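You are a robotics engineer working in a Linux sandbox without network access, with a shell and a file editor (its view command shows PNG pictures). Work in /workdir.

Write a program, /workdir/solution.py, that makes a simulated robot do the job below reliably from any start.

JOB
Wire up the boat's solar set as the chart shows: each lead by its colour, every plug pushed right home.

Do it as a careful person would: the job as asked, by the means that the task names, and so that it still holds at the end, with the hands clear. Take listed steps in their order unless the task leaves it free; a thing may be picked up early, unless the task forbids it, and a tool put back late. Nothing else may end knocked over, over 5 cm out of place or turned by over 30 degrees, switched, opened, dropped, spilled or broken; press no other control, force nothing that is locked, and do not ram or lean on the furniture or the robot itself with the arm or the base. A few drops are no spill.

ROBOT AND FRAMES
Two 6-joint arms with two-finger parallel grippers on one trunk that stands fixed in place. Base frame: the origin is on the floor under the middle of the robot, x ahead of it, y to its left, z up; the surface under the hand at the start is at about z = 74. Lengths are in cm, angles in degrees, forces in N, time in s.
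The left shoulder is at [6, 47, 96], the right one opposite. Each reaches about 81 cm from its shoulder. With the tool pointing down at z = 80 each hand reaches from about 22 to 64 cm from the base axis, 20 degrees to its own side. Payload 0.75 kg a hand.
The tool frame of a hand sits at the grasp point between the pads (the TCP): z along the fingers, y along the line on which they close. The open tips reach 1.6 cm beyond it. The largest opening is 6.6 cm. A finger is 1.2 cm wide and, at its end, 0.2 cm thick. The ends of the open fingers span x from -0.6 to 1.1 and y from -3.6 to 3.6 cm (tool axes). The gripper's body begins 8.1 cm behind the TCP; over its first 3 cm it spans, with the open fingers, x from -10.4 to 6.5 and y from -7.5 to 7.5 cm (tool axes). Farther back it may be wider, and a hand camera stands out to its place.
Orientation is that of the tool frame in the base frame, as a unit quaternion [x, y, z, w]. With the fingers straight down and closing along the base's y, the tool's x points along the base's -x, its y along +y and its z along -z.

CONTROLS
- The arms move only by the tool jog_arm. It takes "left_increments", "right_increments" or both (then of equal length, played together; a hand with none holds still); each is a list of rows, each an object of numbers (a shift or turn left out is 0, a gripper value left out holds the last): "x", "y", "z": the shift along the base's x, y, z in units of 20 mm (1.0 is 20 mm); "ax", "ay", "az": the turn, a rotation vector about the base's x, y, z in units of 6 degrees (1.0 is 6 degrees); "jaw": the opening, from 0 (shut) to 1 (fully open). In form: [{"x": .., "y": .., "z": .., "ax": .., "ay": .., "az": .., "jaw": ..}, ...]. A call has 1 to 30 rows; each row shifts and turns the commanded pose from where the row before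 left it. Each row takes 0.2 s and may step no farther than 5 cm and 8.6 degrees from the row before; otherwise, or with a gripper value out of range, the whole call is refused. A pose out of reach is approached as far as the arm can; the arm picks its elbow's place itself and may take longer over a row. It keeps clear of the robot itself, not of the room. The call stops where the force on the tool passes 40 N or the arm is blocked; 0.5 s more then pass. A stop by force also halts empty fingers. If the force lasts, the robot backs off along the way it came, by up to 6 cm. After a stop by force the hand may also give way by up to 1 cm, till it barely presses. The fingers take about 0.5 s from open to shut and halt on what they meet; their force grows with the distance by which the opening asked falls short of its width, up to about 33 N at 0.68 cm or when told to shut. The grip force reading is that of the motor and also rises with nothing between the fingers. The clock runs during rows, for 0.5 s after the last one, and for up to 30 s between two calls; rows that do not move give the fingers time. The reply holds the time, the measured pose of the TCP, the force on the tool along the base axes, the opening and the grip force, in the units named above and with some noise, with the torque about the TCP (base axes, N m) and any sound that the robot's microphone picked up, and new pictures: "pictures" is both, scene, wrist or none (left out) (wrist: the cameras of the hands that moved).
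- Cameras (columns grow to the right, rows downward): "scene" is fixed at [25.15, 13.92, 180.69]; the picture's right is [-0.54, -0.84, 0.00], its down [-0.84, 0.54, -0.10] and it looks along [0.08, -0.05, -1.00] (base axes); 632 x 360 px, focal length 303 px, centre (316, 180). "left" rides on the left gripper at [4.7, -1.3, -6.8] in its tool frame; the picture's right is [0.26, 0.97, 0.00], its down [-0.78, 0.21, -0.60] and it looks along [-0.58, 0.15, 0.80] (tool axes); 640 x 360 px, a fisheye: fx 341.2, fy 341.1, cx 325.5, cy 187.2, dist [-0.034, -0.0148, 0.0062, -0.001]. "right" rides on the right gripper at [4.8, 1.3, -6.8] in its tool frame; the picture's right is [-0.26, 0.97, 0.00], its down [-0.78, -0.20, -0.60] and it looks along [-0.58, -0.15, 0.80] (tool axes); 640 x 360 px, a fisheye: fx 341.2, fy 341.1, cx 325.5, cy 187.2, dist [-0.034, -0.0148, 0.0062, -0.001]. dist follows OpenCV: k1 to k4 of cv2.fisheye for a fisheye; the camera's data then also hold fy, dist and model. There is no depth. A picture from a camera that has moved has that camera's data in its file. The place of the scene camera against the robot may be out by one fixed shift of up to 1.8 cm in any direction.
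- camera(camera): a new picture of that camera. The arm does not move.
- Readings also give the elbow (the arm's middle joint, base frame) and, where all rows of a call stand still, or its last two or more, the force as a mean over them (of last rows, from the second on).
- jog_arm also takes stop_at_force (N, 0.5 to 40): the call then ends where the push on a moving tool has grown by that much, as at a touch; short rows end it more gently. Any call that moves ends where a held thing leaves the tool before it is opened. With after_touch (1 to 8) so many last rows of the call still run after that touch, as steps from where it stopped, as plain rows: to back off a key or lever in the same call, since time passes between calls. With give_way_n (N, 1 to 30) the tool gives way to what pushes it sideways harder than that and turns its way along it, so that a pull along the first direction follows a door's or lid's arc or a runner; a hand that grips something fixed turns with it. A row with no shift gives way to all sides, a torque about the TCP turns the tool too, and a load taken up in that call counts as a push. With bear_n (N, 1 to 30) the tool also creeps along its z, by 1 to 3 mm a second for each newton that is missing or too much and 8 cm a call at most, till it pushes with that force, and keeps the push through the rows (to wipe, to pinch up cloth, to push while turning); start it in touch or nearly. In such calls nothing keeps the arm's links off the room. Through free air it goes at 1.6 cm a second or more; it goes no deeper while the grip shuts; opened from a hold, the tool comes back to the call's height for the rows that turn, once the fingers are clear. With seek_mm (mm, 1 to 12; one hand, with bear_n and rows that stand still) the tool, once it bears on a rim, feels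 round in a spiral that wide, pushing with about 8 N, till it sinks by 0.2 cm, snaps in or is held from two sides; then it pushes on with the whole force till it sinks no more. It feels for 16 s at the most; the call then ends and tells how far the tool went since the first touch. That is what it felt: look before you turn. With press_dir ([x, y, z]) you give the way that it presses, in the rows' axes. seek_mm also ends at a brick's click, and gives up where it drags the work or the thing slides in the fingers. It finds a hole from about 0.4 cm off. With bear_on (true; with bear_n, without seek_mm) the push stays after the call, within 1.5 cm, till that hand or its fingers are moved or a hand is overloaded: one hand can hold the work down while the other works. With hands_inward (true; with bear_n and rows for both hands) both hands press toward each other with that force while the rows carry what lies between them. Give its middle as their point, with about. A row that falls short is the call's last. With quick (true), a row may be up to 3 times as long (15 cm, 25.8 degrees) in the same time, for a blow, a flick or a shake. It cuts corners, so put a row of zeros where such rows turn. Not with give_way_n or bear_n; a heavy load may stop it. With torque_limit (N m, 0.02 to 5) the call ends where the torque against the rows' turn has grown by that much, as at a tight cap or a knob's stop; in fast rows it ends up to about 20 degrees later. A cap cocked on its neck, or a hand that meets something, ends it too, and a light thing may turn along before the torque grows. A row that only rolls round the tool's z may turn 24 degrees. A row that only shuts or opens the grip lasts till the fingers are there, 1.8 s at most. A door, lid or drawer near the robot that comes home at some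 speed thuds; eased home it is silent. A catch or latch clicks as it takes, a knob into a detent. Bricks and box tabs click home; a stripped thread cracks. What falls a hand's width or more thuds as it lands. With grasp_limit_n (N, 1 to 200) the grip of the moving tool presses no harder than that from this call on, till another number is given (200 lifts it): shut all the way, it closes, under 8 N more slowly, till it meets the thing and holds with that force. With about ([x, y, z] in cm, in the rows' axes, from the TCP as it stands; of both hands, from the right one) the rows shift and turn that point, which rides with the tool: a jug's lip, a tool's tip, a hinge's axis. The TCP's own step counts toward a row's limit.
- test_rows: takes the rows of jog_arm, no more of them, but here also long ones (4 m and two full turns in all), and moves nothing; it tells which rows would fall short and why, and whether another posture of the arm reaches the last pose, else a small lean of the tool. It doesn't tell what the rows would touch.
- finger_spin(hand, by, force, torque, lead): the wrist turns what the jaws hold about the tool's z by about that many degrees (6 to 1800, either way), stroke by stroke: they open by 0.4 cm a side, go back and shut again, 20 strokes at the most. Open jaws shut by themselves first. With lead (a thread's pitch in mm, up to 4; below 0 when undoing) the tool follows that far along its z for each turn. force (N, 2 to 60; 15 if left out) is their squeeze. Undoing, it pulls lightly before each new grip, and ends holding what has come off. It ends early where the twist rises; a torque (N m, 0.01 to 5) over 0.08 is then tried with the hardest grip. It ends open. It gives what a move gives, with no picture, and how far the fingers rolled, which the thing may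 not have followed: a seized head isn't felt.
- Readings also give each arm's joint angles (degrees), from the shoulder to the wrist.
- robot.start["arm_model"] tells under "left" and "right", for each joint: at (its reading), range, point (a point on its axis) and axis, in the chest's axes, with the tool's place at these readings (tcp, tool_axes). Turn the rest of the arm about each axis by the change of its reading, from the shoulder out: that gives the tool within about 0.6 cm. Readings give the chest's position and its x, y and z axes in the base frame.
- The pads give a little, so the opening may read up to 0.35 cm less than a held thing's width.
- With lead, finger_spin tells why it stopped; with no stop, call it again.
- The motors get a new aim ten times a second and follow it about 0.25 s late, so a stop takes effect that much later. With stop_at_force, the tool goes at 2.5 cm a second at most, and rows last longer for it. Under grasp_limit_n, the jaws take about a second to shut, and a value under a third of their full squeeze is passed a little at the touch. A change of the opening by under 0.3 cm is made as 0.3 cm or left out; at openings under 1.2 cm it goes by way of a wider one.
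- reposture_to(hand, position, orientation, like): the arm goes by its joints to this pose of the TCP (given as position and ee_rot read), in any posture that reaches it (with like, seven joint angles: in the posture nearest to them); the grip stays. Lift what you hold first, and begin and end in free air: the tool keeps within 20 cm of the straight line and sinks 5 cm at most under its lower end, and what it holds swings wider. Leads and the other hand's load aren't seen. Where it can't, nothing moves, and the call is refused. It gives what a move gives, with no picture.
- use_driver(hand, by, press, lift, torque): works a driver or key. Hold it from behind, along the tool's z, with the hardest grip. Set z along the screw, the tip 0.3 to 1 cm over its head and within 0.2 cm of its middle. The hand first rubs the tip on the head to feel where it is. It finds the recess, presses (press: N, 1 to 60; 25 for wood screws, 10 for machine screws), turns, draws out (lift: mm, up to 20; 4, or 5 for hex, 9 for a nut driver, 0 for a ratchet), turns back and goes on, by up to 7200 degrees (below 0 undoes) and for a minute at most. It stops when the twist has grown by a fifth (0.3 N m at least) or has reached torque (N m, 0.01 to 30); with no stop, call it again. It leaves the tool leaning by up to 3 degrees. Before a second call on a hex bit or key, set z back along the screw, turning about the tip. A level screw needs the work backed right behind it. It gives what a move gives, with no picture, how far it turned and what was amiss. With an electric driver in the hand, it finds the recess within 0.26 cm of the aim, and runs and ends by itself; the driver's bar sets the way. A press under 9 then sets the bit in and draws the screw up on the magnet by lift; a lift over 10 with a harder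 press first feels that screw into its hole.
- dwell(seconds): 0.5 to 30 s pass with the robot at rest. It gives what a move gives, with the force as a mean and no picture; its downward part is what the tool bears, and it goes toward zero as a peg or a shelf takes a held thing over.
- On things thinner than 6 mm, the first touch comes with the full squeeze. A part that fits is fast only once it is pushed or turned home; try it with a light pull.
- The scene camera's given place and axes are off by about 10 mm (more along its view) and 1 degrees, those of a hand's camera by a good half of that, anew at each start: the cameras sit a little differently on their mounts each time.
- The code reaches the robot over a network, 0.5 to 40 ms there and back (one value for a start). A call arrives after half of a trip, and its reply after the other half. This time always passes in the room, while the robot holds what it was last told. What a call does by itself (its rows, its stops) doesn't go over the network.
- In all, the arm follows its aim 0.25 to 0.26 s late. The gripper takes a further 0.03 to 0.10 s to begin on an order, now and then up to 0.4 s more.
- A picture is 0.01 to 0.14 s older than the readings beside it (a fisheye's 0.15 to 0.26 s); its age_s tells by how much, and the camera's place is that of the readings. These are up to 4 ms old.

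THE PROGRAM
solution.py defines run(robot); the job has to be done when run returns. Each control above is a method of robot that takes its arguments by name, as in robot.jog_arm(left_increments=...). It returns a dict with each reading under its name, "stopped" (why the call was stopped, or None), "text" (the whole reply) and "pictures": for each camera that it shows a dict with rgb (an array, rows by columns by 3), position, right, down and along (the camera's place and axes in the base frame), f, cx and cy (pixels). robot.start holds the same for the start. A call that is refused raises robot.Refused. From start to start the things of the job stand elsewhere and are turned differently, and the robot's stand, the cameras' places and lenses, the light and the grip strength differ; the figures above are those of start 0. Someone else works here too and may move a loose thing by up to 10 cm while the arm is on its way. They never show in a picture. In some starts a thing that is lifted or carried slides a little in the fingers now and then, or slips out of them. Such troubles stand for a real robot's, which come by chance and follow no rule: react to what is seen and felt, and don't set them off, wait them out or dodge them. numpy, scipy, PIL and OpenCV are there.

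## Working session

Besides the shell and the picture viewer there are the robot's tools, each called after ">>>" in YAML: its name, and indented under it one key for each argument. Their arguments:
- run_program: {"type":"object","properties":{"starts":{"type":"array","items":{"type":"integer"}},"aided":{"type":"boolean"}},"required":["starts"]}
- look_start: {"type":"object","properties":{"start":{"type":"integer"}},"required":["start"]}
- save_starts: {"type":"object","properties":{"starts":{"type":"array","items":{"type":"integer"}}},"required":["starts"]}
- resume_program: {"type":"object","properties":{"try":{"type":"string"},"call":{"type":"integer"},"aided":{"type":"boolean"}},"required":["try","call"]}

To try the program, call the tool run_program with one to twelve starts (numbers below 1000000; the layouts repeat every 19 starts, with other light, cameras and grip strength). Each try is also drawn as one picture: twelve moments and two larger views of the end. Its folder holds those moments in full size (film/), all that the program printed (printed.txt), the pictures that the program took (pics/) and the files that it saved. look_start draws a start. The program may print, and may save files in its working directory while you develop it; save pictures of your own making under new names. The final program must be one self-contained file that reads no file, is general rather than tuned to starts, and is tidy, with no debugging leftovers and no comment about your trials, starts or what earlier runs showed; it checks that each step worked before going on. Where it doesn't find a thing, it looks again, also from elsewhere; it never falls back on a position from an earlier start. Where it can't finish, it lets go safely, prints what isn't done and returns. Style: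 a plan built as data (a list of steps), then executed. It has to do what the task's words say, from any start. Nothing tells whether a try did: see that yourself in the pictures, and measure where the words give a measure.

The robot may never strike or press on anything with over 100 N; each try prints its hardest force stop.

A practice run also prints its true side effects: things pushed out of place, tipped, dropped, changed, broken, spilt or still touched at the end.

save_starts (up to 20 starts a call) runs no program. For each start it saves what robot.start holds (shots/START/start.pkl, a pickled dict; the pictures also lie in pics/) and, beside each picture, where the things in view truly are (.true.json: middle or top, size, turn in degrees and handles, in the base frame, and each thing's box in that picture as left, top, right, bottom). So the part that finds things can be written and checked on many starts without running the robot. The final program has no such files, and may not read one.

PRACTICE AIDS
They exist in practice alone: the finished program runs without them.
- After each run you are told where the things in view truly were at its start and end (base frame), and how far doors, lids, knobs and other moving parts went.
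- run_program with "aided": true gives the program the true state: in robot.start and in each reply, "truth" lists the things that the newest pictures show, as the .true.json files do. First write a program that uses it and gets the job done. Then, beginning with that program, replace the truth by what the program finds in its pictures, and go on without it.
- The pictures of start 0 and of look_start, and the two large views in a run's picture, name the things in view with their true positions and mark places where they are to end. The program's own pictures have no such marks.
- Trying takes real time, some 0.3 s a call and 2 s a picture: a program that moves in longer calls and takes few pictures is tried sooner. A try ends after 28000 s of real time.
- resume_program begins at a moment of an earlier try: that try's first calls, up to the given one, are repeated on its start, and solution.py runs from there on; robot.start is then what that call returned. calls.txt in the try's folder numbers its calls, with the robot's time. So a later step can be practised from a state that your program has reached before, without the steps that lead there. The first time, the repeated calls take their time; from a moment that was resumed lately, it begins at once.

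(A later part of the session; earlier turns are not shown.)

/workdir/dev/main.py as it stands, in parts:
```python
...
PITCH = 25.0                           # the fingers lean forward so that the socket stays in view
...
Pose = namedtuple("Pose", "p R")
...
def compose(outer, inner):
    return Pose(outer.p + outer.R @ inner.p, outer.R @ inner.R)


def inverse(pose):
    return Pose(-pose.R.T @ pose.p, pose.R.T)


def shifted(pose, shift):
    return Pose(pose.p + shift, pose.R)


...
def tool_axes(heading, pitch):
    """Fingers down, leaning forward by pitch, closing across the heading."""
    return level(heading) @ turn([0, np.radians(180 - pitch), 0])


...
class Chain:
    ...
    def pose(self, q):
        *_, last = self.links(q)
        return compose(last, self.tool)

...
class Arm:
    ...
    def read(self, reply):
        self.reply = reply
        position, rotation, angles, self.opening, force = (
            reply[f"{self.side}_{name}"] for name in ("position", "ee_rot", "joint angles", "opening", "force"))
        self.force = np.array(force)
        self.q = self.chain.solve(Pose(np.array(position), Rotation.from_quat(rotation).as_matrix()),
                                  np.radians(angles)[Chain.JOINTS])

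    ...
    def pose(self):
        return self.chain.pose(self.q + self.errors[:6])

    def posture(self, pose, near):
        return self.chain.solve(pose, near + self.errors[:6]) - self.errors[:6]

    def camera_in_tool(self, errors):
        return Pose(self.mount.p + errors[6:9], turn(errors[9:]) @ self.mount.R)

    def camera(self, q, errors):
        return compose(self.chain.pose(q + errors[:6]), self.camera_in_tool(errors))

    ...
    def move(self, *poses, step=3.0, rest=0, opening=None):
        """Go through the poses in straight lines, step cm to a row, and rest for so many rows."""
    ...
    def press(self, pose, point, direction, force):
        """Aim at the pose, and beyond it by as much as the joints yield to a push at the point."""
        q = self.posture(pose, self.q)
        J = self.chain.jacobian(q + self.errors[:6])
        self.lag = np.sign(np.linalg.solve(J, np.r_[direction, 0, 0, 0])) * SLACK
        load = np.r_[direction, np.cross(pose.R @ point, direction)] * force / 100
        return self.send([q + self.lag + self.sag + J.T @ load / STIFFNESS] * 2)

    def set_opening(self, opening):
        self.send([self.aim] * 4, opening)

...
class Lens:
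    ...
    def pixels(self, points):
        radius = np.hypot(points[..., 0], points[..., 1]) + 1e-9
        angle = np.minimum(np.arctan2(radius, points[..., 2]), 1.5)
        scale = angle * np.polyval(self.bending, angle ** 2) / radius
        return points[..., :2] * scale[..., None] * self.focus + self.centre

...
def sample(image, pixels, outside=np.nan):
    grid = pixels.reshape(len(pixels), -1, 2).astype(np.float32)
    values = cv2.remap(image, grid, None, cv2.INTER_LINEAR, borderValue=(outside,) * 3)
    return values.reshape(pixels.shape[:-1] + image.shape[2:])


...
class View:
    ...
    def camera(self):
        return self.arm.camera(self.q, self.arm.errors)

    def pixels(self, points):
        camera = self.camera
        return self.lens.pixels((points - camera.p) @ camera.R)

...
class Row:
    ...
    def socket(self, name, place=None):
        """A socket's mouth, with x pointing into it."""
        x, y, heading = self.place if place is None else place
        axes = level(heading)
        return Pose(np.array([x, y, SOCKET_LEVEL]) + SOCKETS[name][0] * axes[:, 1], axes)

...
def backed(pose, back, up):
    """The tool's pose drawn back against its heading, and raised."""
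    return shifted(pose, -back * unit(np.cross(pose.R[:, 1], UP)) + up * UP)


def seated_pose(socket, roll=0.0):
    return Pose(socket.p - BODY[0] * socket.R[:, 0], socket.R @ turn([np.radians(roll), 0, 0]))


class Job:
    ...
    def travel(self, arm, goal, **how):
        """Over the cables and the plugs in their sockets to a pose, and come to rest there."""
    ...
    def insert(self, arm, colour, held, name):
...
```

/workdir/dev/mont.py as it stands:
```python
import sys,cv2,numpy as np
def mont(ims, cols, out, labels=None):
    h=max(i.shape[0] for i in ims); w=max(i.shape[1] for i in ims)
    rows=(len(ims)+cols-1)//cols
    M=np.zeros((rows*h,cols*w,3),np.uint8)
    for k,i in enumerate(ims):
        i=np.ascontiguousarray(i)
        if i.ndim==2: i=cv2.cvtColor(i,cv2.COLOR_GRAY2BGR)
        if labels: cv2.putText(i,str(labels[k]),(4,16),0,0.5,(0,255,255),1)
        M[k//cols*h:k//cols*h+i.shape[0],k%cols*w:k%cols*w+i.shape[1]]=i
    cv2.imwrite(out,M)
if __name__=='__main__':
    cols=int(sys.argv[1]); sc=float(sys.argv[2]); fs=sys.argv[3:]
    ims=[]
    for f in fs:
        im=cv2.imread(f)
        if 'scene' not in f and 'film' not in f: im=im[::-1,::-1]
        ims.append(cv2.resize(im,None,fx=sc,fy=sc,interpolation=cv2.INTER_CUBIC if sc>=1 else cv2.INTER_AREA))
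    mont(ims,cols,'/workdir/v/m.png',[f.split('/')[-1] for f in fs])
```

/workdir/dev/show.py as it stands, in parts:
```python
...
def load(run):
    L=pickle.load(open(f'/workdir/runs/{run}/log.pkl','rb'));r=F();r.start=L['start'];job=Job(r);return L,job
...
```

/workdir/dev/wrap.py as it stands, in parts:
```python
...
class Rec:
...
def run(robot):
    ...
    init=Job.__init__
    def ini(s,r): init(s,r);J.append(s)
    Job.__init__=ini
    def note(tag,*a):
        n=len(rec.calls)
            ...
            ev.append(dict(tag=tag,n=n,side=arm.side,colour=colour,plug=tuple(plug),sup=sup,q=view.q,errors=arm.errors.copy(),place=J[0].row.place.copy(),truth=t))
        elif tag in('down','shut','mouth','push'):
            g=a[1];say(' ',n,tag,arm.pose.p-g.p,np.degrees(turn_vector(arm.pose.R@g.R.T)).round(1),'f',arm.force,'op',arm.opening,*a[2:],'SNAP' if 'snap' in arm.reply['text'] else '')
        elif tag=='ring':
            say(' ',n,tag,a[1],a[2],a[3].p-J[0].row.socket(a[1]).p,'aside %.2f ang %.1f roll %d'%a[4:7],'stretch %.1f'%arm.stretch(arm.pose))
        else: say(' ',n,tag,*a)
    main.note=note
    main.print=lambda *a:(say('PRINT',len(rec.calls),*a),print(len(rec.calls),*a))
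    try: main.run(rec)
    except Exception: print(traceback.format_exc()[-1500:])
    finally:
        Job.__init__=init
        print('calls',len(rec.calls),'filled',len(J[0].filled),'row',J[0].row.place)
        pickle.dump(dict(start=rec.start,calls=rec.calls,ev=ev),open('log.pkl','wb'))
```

View /workdir/v/m.png

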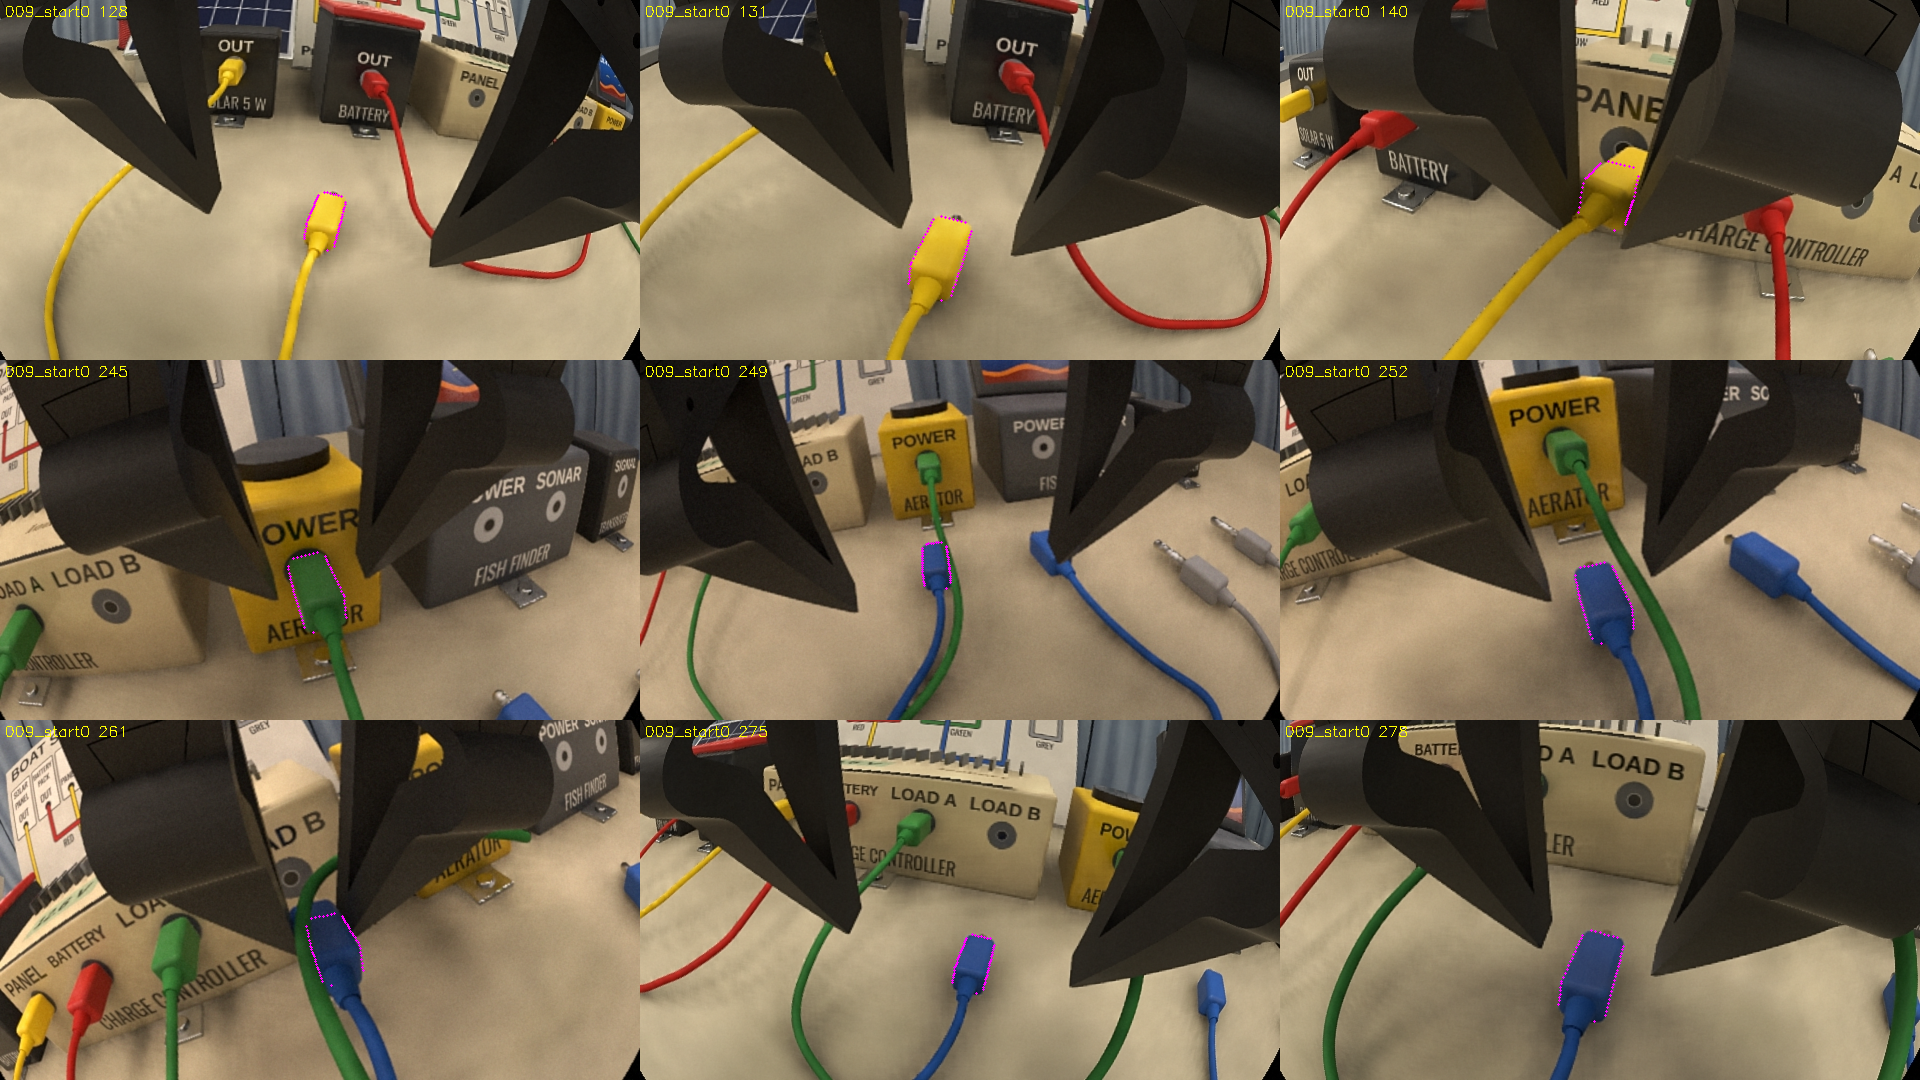

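```bash
cd /workdir; python3 dev/show.py 3 009_start9 165 173 230 233 242 284 355 377 414; python3 - <<'E'
import sys
sys.path.insert(0,'/workdir/dev')
from show import *
L,job=load('009_start0')
for n in (127,129,130,132,137):
    c=L['calls'][n-1][2];print(n,c['left_position'],c['left_joint angles'],[x for x in c['text'].split('\n') if not x.startswith(('left_','right_','chest','time','truth'))])
E
sed -n '/^  246 ring/,/^  263 held/p' runs/009_start9/notes.txt | cut -c1-120; sed -n '/^  355 ring/,/^  377/p' runs/009_start9/notes.txt | cut -c1-120
```

```text
127 [30.36, 35.58, 80.58] [28.4, 0.4, 0.0, 153.9, -55.9, 5.3, 69.0] ["left joints allow a turn about the tool's z of: [250.0, -110.0]"]
129 [35.21, 33.74, 78.92] [26.5, 10.6, 0.0, 145.3, -104.7, 3.5, 116.9] ["left joints allow a turn about the tool's z of: [310.0, -50.0]"]
130 [35.47, 33.74, 78.65] [26.5, 11.6, 0.0, 145.3, -124.3, 4.4, 136.5] ["left hand out of reach, approached as far as the arm can: row 1 (row 1: the arm can't take that pose from this posture; short by 0.8 cm and 1.0 degrees)", "left joints allow a turn about the tool's z of: [320.0, -40.0]"]
132 [36.5, 32.77, 76.16] [26.6, 18.8, 0.0, 143.0, -163.0, 8.8, 173.5] ["left joints allow a turn about the tool's z of: [350.0, 0.0]"]
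137 [35.32, 33.96, 79.36] [26.7, 9.6, 0.0, 145.1, -84.3, 4.4, 96.2] ["left hand out of reach, approached as far as the arm can: row 1 (row 1: the arm can't take that pose from this posture; short by 1.5 cm and 1.0 degrees)", "left joints allow a turn about the tool's z of: [280.0, -90.0]"]
  246 ring controller LOAD B False [0. 0. 0.] aside 0.72 ang 14.1 roll -20 stretch 49.0
  250 mouth [-0.14 -0.05 -0.12] [ 0.1 -0.   0.3] f [-4.4  4.2  1.5] op 1.39 
  251 push [-0.95  0.02 -0.01] [-0.2 -0.1 -0. ] f [-5.9  4.4  1.8] op 1.39 0 
  252 push [-0.85 -0.11 -0.03] [-0.3 -0.  -0.3] f [-5.3  3.9  1.3] op 1.39 0 
  253 push [-0.73 -0.04 -0.11] [-0.1  0.  -0.5] f [-10.1   4.7   2.5] op 1.39 4 
  254 push [-0.72 -0.06 -0.11] [-0.1  0.1 -0.5] f [-15.3   5.1   2.7] op 1.39 8 
  255 push [-0.71 -0.08 -0.12] [-0.   0.1 -0.6] f [-18.4   5.1   4.2] op 1.39 12 
  256 push [-0.7  -0.09 -0.12] [ 0.1  0.1 -0.8] f [-23.    5.1   3. ] op 1.39 16 
  257 push [-0.66 -0.13 -0.11] [ 0.1  0.  -0.5] f [-26.7   5.6   2.9] op 1.39 20 
   !! call 258 stopped in row 2 (left hand): the arm was blocked; the commanded pose is now the measured one []
  258 push [-0.83 -0.05 -0.19] [ 0.5  0.1 -0.5] f [-4.6  4.4  0. ] op 1.39 24 
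   !! call 259 stopped in row 4 (left hand): the arm was blocked; the commanded pose is now the measured one []
  259 push [-0.77 -0.2  -0.05] [ 0.8  0.2 -0.8] f [-3.5  2.8  0.5] op 1.39 28 
   !! call 260 stopped in row 4 (left hand): the arm was blocked; the commanded pose is now the measured one []
  260 push [-0.76 -0.25 -0.03] [ 0.6  0.1 -1. ] f [-3.8  2.8 -0.4] op 1.39 32 
  263 held l sup 0.80 err [ 0.4  -0.05 -0.14] yaw 6 tilt -0 (true [50.2, 1.9, 79.3] -4 11) [1.31 0.09 1.55] [1.3 0.  2.4
  355 ring fish finder SONAR True [-0.   -0.01 -0.  ] aside 0.21 ang 0.6 roll 0 stretch 42.5
  359 mouth [-0.    0.04 -0.06] [-0.1 -0.3  0.2] f [-4.2 -2.8  1.3] op 1.39 
  360 push [-2.96  0.01 -0.03] [ 0.1  0.1 -0.1] f [-3.2 -2.7 -0.2] op 1.39 0 
  361 push [-2.75  0.07  0.04] [-0.   0.1 -0.2] f [-5.1 -2.3  0.9] op 1.39 0 
  362 push [-2.71  0.09  0.02] [-0.1  0.2 -0.2] f [-6.7 -3.6  2.8] op 1.39 0 
  363 push [-2.33 -0.06  0.06] [ 0.1 -0.2 -0. ] f [-4.  -1.8 -1.4] op 1.39 4 
  364 push [-1.93 -0.03  0.03] [ 0.2 -0.3 -0.2] f [-5.8 -2.4  0.5] op 1.39 4 
  365 push [-1.81  0.    0.05] [ 0.1 -0.  -0.1] f [-9.6 -4.5  2.3] op 1.39 4 
  366 push [-1.76  0.01  0.06] [ 0.1  0.1 -0.1] f [-10.9  -3.9   2.5] op 1.39 4 
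  367 push [-1.44 -0.02  0.04] [-0.1 -0.2  0.2] f [-8.8 -1.7 -1.2] op 1.39 8 
  368 push [-1.13 -0.03  0.05] [ 0.1 -0.2 -0. ] f [-12.4  -3.8   1. ] op 1.39 8 
  369 push [-1.09 -0.02  0.06] [-0.1  0.2 -0.1] f [-16.6  -4.4   1.8] op 1.39 8 
  370 push [-1.02  0.01  0.05] [-0.3  0.3 -0.1] f [-22.2  -5.    4.5] op 1.39 12 
  371 push [-0.94  0.01  0.02] [-0.4  0.4 -0.1] f [-24.4  -5.2   5. ] op 1.39 16 
  372 push [-0.27 -0.01 -0.  ] [ 0.1 -0.2  0.1] f [-14.6   0.1  -4.1] op 1.39 20 
  373 push [ 0.11  0.01 -0.02] [-0.2 -0.2  0.1] f [-24.7  -4.2   1.2] op 1.39 20 SNAP
  377 seated r sup 0.62 err [ 0.42 -0.02  0.08] yaw 1 tilt 4 (true [54.5, -21.4, 78.5] 0 0) [0.21 0.02 0.04]
```

View /workdir/v/m.png

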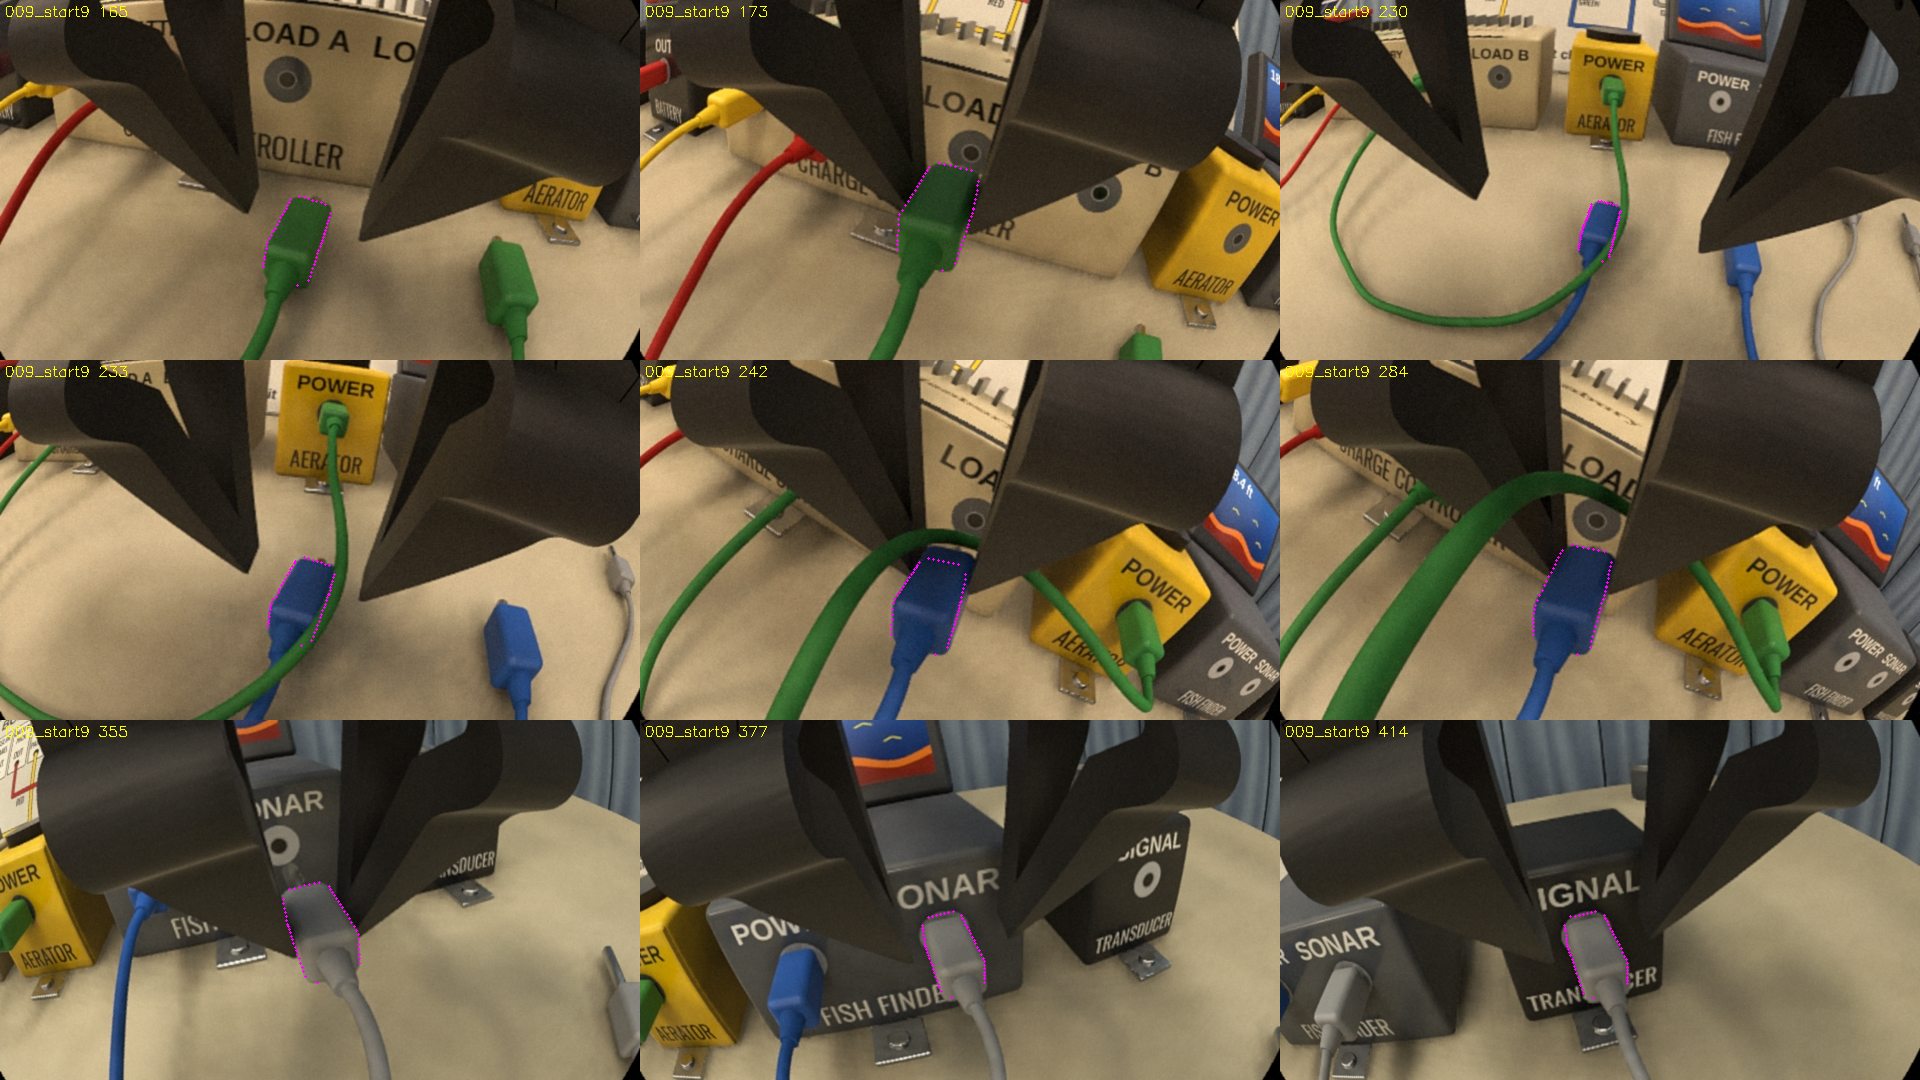

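```bash
cd /workdir; cat > dev/j5.py <<'E'
import sys
sys.path.insert(0,'/workdir/dev')
from show import *
np.set_printoptions(suppress=True,linewidth=200,precision=1)
L,job=load('009_start9');a=job.arms[0]
for n in range(254,259):
    pass
for pitch in(0,12,25):
  for z in(76,81):
    print('pitch',pitch,'z',z,'  x=26..50; rows y=47,37,27,17; J5(J4)')
    for y in(47,37,27,17):
        print('   ',y,' '.join('%4d(%4d)'%tuple(np.degrees(a.posture(Pose(np.array([x,y,z]),tool_axes(0,pitch)),a.q))[[4,3]]) for x in range(26,51,4)))
# command offsets
aim=None
for n in range(250,259):
    name,kw,r=L['calls'][n-1];rows=kw['left_increments'];d=np.array([[w[k] for k in('x','y','z','ax','ay','az')] for w in rows]).sum(0)*[2,2,2,6,6,6]
    aim=d if aim is None else aim+d
    print(n,aim,r['left_position'],r['left_force'],r['stopped'])
E
python3 dev/j5.py
cat > solution.py <<'E'
import sys,pickle
sys.path.insert(0, '/workdir/dev')
from main import *
np.set_printoptions(suppress=True,linewidth=200,precision=2)
def run(robot):
    L=pickle.load(open('/workdir/runs/009_start0/log.pkl','rb'))
    job=Job(robot);arm=job.arms[1];e=L['ev'][-1];arm.errors=e['errors'];job.row.place=e['place']
    def show(tag):
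        r=robot.camera(camera='right');print(tag,[(t['centre'],t['yaw'],t['tilt']) for t in r['truth'] if t['name']=='green plug' and t['centre'][1]<0],[x for x in arm.reply['text'].split('\n') if 'heard' in x],arm.force,arm.pose.p)
    s=job.row.socket('aerator POWER');held=Pose(np.array([0.55,0,1.2]),tool_axes(0,PITCH).T)
    home=compose(seated_pose(s),inverse(held));ax=s.R[:,0]
    job.travel(arm,backed(home,1.5,3),opening=3);show('above')
    for k in(.5,.2,0): arm.move(backed(home,1.5*k+.2,3*k))
    arm.set_opening(0);show('shut');p=arm.pose
    for F in(4,8,12,16,20):
        arm.press(shifted(p,ax*.3),held.p,ax,F);show('F%d'%F)
    arm.move(arm.pose);show('unloaded');p=arm.pose
    for F in(2,4,6,8,10,12):
        arm.press(shifted(p,-ax*.1),held.p,-ax,F);show('pull%d'%F)
        if 'pop' in arm.reply['text']: break
E
```

```text
pitch 0 z 76   x=26..50; rows y=47,37,27,17; J5(J4)
    47   17(   0)   22(   0)   26(   0)   30(   0)   35(   0)   40(   0)   46(   0)
    37   20(   0)   24(   0)   28(   0)   32(   0)   37(   0)   42(   0)   47(   0)
    27   26(   0)   30(   0)   33(   0)   37(   0)   42(   0)   47(   0)   52(   0)
    17   35(   0)   38(   0)   42(   0)   45(   0)   50(   0)   55(   0)   61(   0)
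pitch 0 z 81   x=26..50; rows y=47,37,27,17; J5(J4)
    47   32(   0)   34(   0)   37(   0)   40(   0)   44(   0)   48(   0)   52(   0)
    37   33(   0)   35(   0)   38(   0)   41(   0)   45(   0)   49(   0)   54(   0)
    27   37(   0)   39(   0)   42(   0)   45(   0)   49(   0)   53(   0)   58(   0)
    17   44(   0)   46(   0)   49(   0)   52(   0)   56(   0)   61(   0)   67(   0)
pitch 12 z 76   x=26..50; rows y=47,37,27,17; J5(J4)
    47    0(   0)    4(   0)    8(   0)   13(   0)   18(   0)   22(   0)   27(   0)
    37    7( -53)    9( -33)   12( -21)   16( -14)   20( -10)   25(  -7)   29(  -5)
    27   17( -32)   19( -26)   21( -21)   24( -17)   27( -13)   31( -11)   35(  -9)
    17   28( -22)   29( -20)   31( -18)   34( -15)   37( -13)   40( -11)   45( -10)
pitch 12 z 81   x=26..50; rows y=47,37,27,17; J5(J4)
    47   17(   0)   19(   0)   21(   0)   23(   0)   27(   0)   31(   0)   35(   0)
    37   21( -17)   22( -14)   23( -11)   26(  -9)   29(  -7)   33(  -5)   37(  -4)
    27   28( -20)   28( -17)   30( -15)   32( -13)   35( -11)   38(  -9)   42(  -7)
    17   36( -17)   37( -16)   39( -14)   41( -13)   43( -11)   47( -10)   51(  -9)
pitch 25 z 76   x=26..50; rows y=47,37,27,17; J5(J4)
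    47  -25(   0)  -18(   0)  -13(   0)   -7(   0)   -2(   0)    2(   0)    7(   0)
    37   21(-129)   17(-129)   13(-123)   10(-110)    8( -85)    8( -55)   11( -33)
    27   21( -81)   19( -80)   18( -75)   17( -67)   17( -56)   18( -45)   20( -35)
    17   29( -53)   28( -52)   27( -50)   27( -46)   27( -41)   29( -36)   31( -31)
pitch 25 z 81   x=26..50; rows y=47,37,27,17; J5(J4)
    47   -1(   0)    0(   0)    1(   0)    4(   0)    7(   0)   11(   0)   15(   0)
    37   16( -73)   13( -71)   12( -63)   12( -51)   13( -38)   15( -28)   18( -20)
    27   26( -55)   24( -54)   22( -50)   22( -45)   22( -39)   24( -33)   26( -27)
    17   35( -43)   33( -42)   33( -40)   32( -37)   33( -34)   34( -30)   37( -26)
250 [ 0.3  0.1 -0.1 -0.3  0.1 -0.1] [52.83, 3.36, 80.1] [-4.4, 4.2, 1.5] None
251 [ 0.7  0.1  0.  -0.4  0.1 -0.4] [53.22, 3.42, 80.2] [-5.9, 4.4, 1.8] None
252 [ 0.9  0.1  0.  -0.4  0.1 -0.4] [53.32, 3.29, 80.18] [-5.3, 3.9, 1.3] None
253 [ 2.   1.   0.3 -0.5 -0.3  0.6] [53.43, 3.35, 80.1] [-10.1, 4.7, 2.5] None
254 [ 3.2  2.   0.6 -0.6 -0.8  1.6] [53.44, 3.33, 80.1] [-15.3, 5.1, 2.7] None
255 [ 4.2  3.   0.9 -0.7 -1.2  2.6] [53.45, 3.31, 80.09] [-18.4, 5.1, 4.2] None
256 [ 5.2  4.   1.3 -0.7 -1.7  3.6] [53.46, 3.3, 80.09] [-23.0, 5.1, 3.0] None
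257 [ 6.2  5.   1.6 -0.8 -2.1  4.7] [53.5, 3.26, 80.1] [-26.7, 5.6, 2.9] None
258 [ 7.2  6.   1.9 -0.8 -2.6  5.7] [53.32, 3.34, 80.02] [-4.6, 4.4, 0.0] stopped in row 2 (left hand): the arm was blocked; the commanded pose is now the measured one
```

>>> resume_program:
  try: "runs/009_start0"
  call: 416
  aided: true

```text
start 0: the program ran to its end; ended at 455 s after 34 calls; force stops 0; side effects: board green lead b is still touched; picture: runs/010_start0/film.png
truly, at the start (base frame, cm): yellow lead middle [26.1, 40.9, 74.3]; yellow plug middle [38.1, 40.8, 74.7], turned -108.0 degrees; yellow plug middle [35.9, 34.0, 74.7], turned -108.0 degrees; red lead middle [31.8, 22.5, 74.3]; red plug middle [42.2, 28.5, 74.7], turned -77.0 degrees; red plug middle [43.8, 21.5, 74.7], turned -77.0 degrees; green lead middle [30.8, 1.1, 74.4]; green plug middle [42.0, 6.2, 74.7], turned -82.0 degrees; green plug middle [42.3, -1.0, 74.7], turned -82.0 degrees; blue lead middle [29.3, -10.9, 74.5]; blue plug middle [39.8, -6.0, 74.7], turned -84.0 degrees; blue plug middle [41.4, -12.9, 74.7], turned -83.0 degrees; grey lead middle [24.9, -25.9, 74.3]; grey plug middle [36.6, -20.4, 74.7], turned -81.0 degrees; grey plug middle [37.8, -27.5, 74.7], turned -81.0 degrees
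truly, at the end (base frame, cm): yellow lead middle [37.9, 29.6, 76.2]; yellow plug middle [48.5, 40.5, 78.5], turned -90.0 degrees; yellow plug middle [48.5, 18.5, 78.5], turned -91.0 degrees; red lead middle [37.5, 21.2, 76.0]; red plug middle [48.5, 29.2, 78.5], turned -90.0 degrees; red plug middle [48.5, 13.0, 78.5], turned -90.0 degrees; green lead middle [37.8, 1.7, 77.3]; green plug middle [48.5, 7.4, 78.5], turned -90.0 degrees; green plug middle [48.4, -6.8, 78.5], turned -90.0 degrees; blue lead middle [37.4, -6.2, 76.7]; blue plug middle [48.5, 1.9, 78.5], turned -90.0 degrees; blue plug middle [48.5, -15.8, 78.5], turned -90.0 degrees; grey lead middle [37.3, -26.2, 76.2]; grey plug middle [49.5, -21.4, 78.5], turned -90.0 degrees; grey plug middle [49.5, -31.5, 78.5], turned -90.0 degrees; wiring chart middle [80.1, 15.0, 87.3], turned -86.0 degrees
above [([48.3, -6.7, 78.5], -92.0, 89)] [] [-3.  -4.2  1. ] [47.28 -7.03 82.81]
shut [([48.3, -6.9, 78.5], -89.0, 89)] [] [-5.6 -3.9  1.5] [48.58 -6.99 79.79]
F4 [([48.3, -6.8, 78.5], -89.0, 89)] [] [-12.9  -7.7   4.2] [48.62 -6.96 79.78]
F8 [([48.3, -6.8, 78.5], -89.0, 89)] [] [-14.4  -6.9   2.2] [48.66 -6.94 79.77]
F12 [([48.5, -6.8, 78.5], -89.0, 90)] [] [-15.7  -2.3  -0.2] [48.79 -6.93 79.76]
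F16 [([48.5, -6.8, 78.5], -90.0, 90)] [] [-22.8  -6.3   1.6] [48.82 -6.9  79.75]
F20 [([48.5, -6.8, 78.5], -90.0, 90)] [] [-23.   -4.    2.2] [48.83 -6.89 79.74]
unloaded [([48.5, -6.8, 78.5], -90.0, 90)] [] [-3.6 -4.   1.4] [48.78 -6.91 79.78]
pull2 [([48.5, -6.8, 78.5], -90.0, 90)] [] [ 9.5  4.8 -3. ] [48.75 -6.92 79.77]
pull4 [([48.5, -6.8, 78.5], -90.0, 90)] [] [ 7.   1.6 -2.1] [48.75 -6.92 79.78]
pull6 [([48.5, -6.8, 78.5], -90.0, 90)] [] [12.6  5.2 -2.1] [48.74 -6.92 79.78]
pull8 [([48.5, -6.8, 78.5], -90.0, 90)] [] [11.6  3.1 -3.6] [48.74 -6.96 79.8 ]
pull10 [([48.4, -6.8, 78.5], -90.0, 90)] [] [12.5  4.  -0.7] [48.69 -6.94 79.78]
pull12 [([48.4, -6.8, 78.5], -90.0, 90)] [] [13.4  2.2 -0.2] [48.66 -6.94 79.78]
```

```bash
cd /workdir; cat > dev/prof.py <<'E'
import sys
sys.path.insert(0,'/workdir/dev')
from show import *
L,job=load('009_start9');ims=[]
for side in(0,1):
    arm=job.arms[side];e=[e for e in L['ev'] if e['side']==arm.side][-1];cam=arm.camera_in_tool(e['errors'])
    I=[c[2]['pictures'][arm.side]['rgb'] for c in L['calls'][:27] if c[0]=='camera' and c[1]['camera']==arm.side]
    im=np.float32(np.max(I,0))
    y=-3.3*np.sign(cam.p[1])
    X,Z=np.meshgrid(np.arange(-7,5,.02),np.arange(-7,3,.02));P=np.dstack([X,X*0+y,Z])
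    o=np.nan_to_num(sample(im,arm.lens.pixels((P-cam.p)@cam.R)));o=np.uint8((o/255)**.5*255)[...,::-1].copy()
    for x in range(-7,5): cv2.line(o,((x+7)*50,0),((x+7)*50,500),(0,0,255) if x==0 else (255,255,0),1)
    for z in range(-7,3): cv2.line(o,(0,(z+7)*50),(600,(z+7)*50),(0,0,255) if z==0 else (255,255,0),1)
    ims.append(o)
mont(ims,2,'v/m.png')
E
python3 dev/prof.py
python3 - <<'E'
s=open('/workdir/dev/wrap.py').read()
s=s.replace('''def run(robot):
    rec=Rec(robot)''','''def snap(j):
    return dict(place=copy.copy(j.row.place),filled=copy.deepcopy(j.filled),loose={c:[tuple(p) for p in v] for c,v in j.loose.items()},working=j.working and j.working.side,
        arms=[dict(errors=a.errors.copy(),fingertips=a.fingertips,lag=a.lag.copy(),sag=a.sag.copy(),aim=a.aim.copy(),mount=tuple(a.mount),sight=list(j.row.sightings[a])) for a in j.arms])
def restore(j,s):
    j.row.place=s['place'];j.filled=s['filled'] if isinstance(s['filled'],type(j.filled)) else dict.fromkeys(s['filled'],0.);j.loose={c:[Pose(*p) for p in v] for c,v in s['loose'].items()}
    for a,d in zip(j.arms,s['arms']):
        a.errors,a.fingertips,a.lag,a.sag,a.aim,a.mount=d['errors'],d['fingertips'],d['lag'],d['sag'],d['aim'],Pose(*d['mount']);j.row.sightings[a]=d['sight']
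        if a.side==s['working']: j.working=a
def run(robot,resume=None,script=None):
    states={}
    rec=Rec(robot)''')
s=s.replace("def ini(s,r): init(s,r);J.append(s)","""def ini(s,r):
        init(s,r);J.append(s)
        if resume: restore(s,pickle.load(open('/workdir/runs/%s/states.pkl'%resume[0],'rb'))[resume[1]])""")
s=s.replace("            j=J[0]\n","            j=J[0];states[n+(resume[1] if resume else 0)]=snap(j)\n")
s=s.replace("try: main.run(rec)","try: script(Job(rec)) if script else main.run(rec)")
s=s.replace("        pickle.dump(dict(start","        pickle.dump(states,open('states.pkl','wb'))\n        pickle.dump(dict(start")
open('/workdir/dev/wrap.py','w').write(s)
E
cat > dev/replay.py <<'E'
import sys,os,pickle
sys.path.insert(0,'/workdir/dev')
import wrap
class Fake:
    Refused=ValueError
    def __init__(s,L): s.start=L['start'];s.it=iter(L['calls'])
    def __getattr__(s,n):
        def f(**kw):
            m,_,r=next(s.it);assert m==n,(m,n);return r
        return f
run=sys.argv[1];L=pickle.load(open(f'/workdir/runs/{run}/log.pkl','rb'))
os.makedirs(f'/workdir/runs/{run}_re',exist_ok=True);os.chdir(f'/workdir/runs/{run}_re');wrap.run(Fake(L))
E
(python3 dev/replay.py 009_start0 & python3 dev/replay.py 009_start9; wait); cp runs/009_start0_re/states.pkl runs/009_start0/; cp runs/009_start9_re/states.pkl runs/009_start9/; rm -r runs/*_re; mkdir -p dev/old; cp dev/main.py dev/old/main1.py
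```

```text
calls 416 filled 10 row [55.26 10.15 -0.11]
141 yellow plug to controller PANEL: the fingers stand 1.0 cm apart, so they hold no plug squarely
265 blue plug to controller LOAD B: the plug is not to be made out between the fingers
calls 417 filled 10 row [50.12 10.02  0.04]
```

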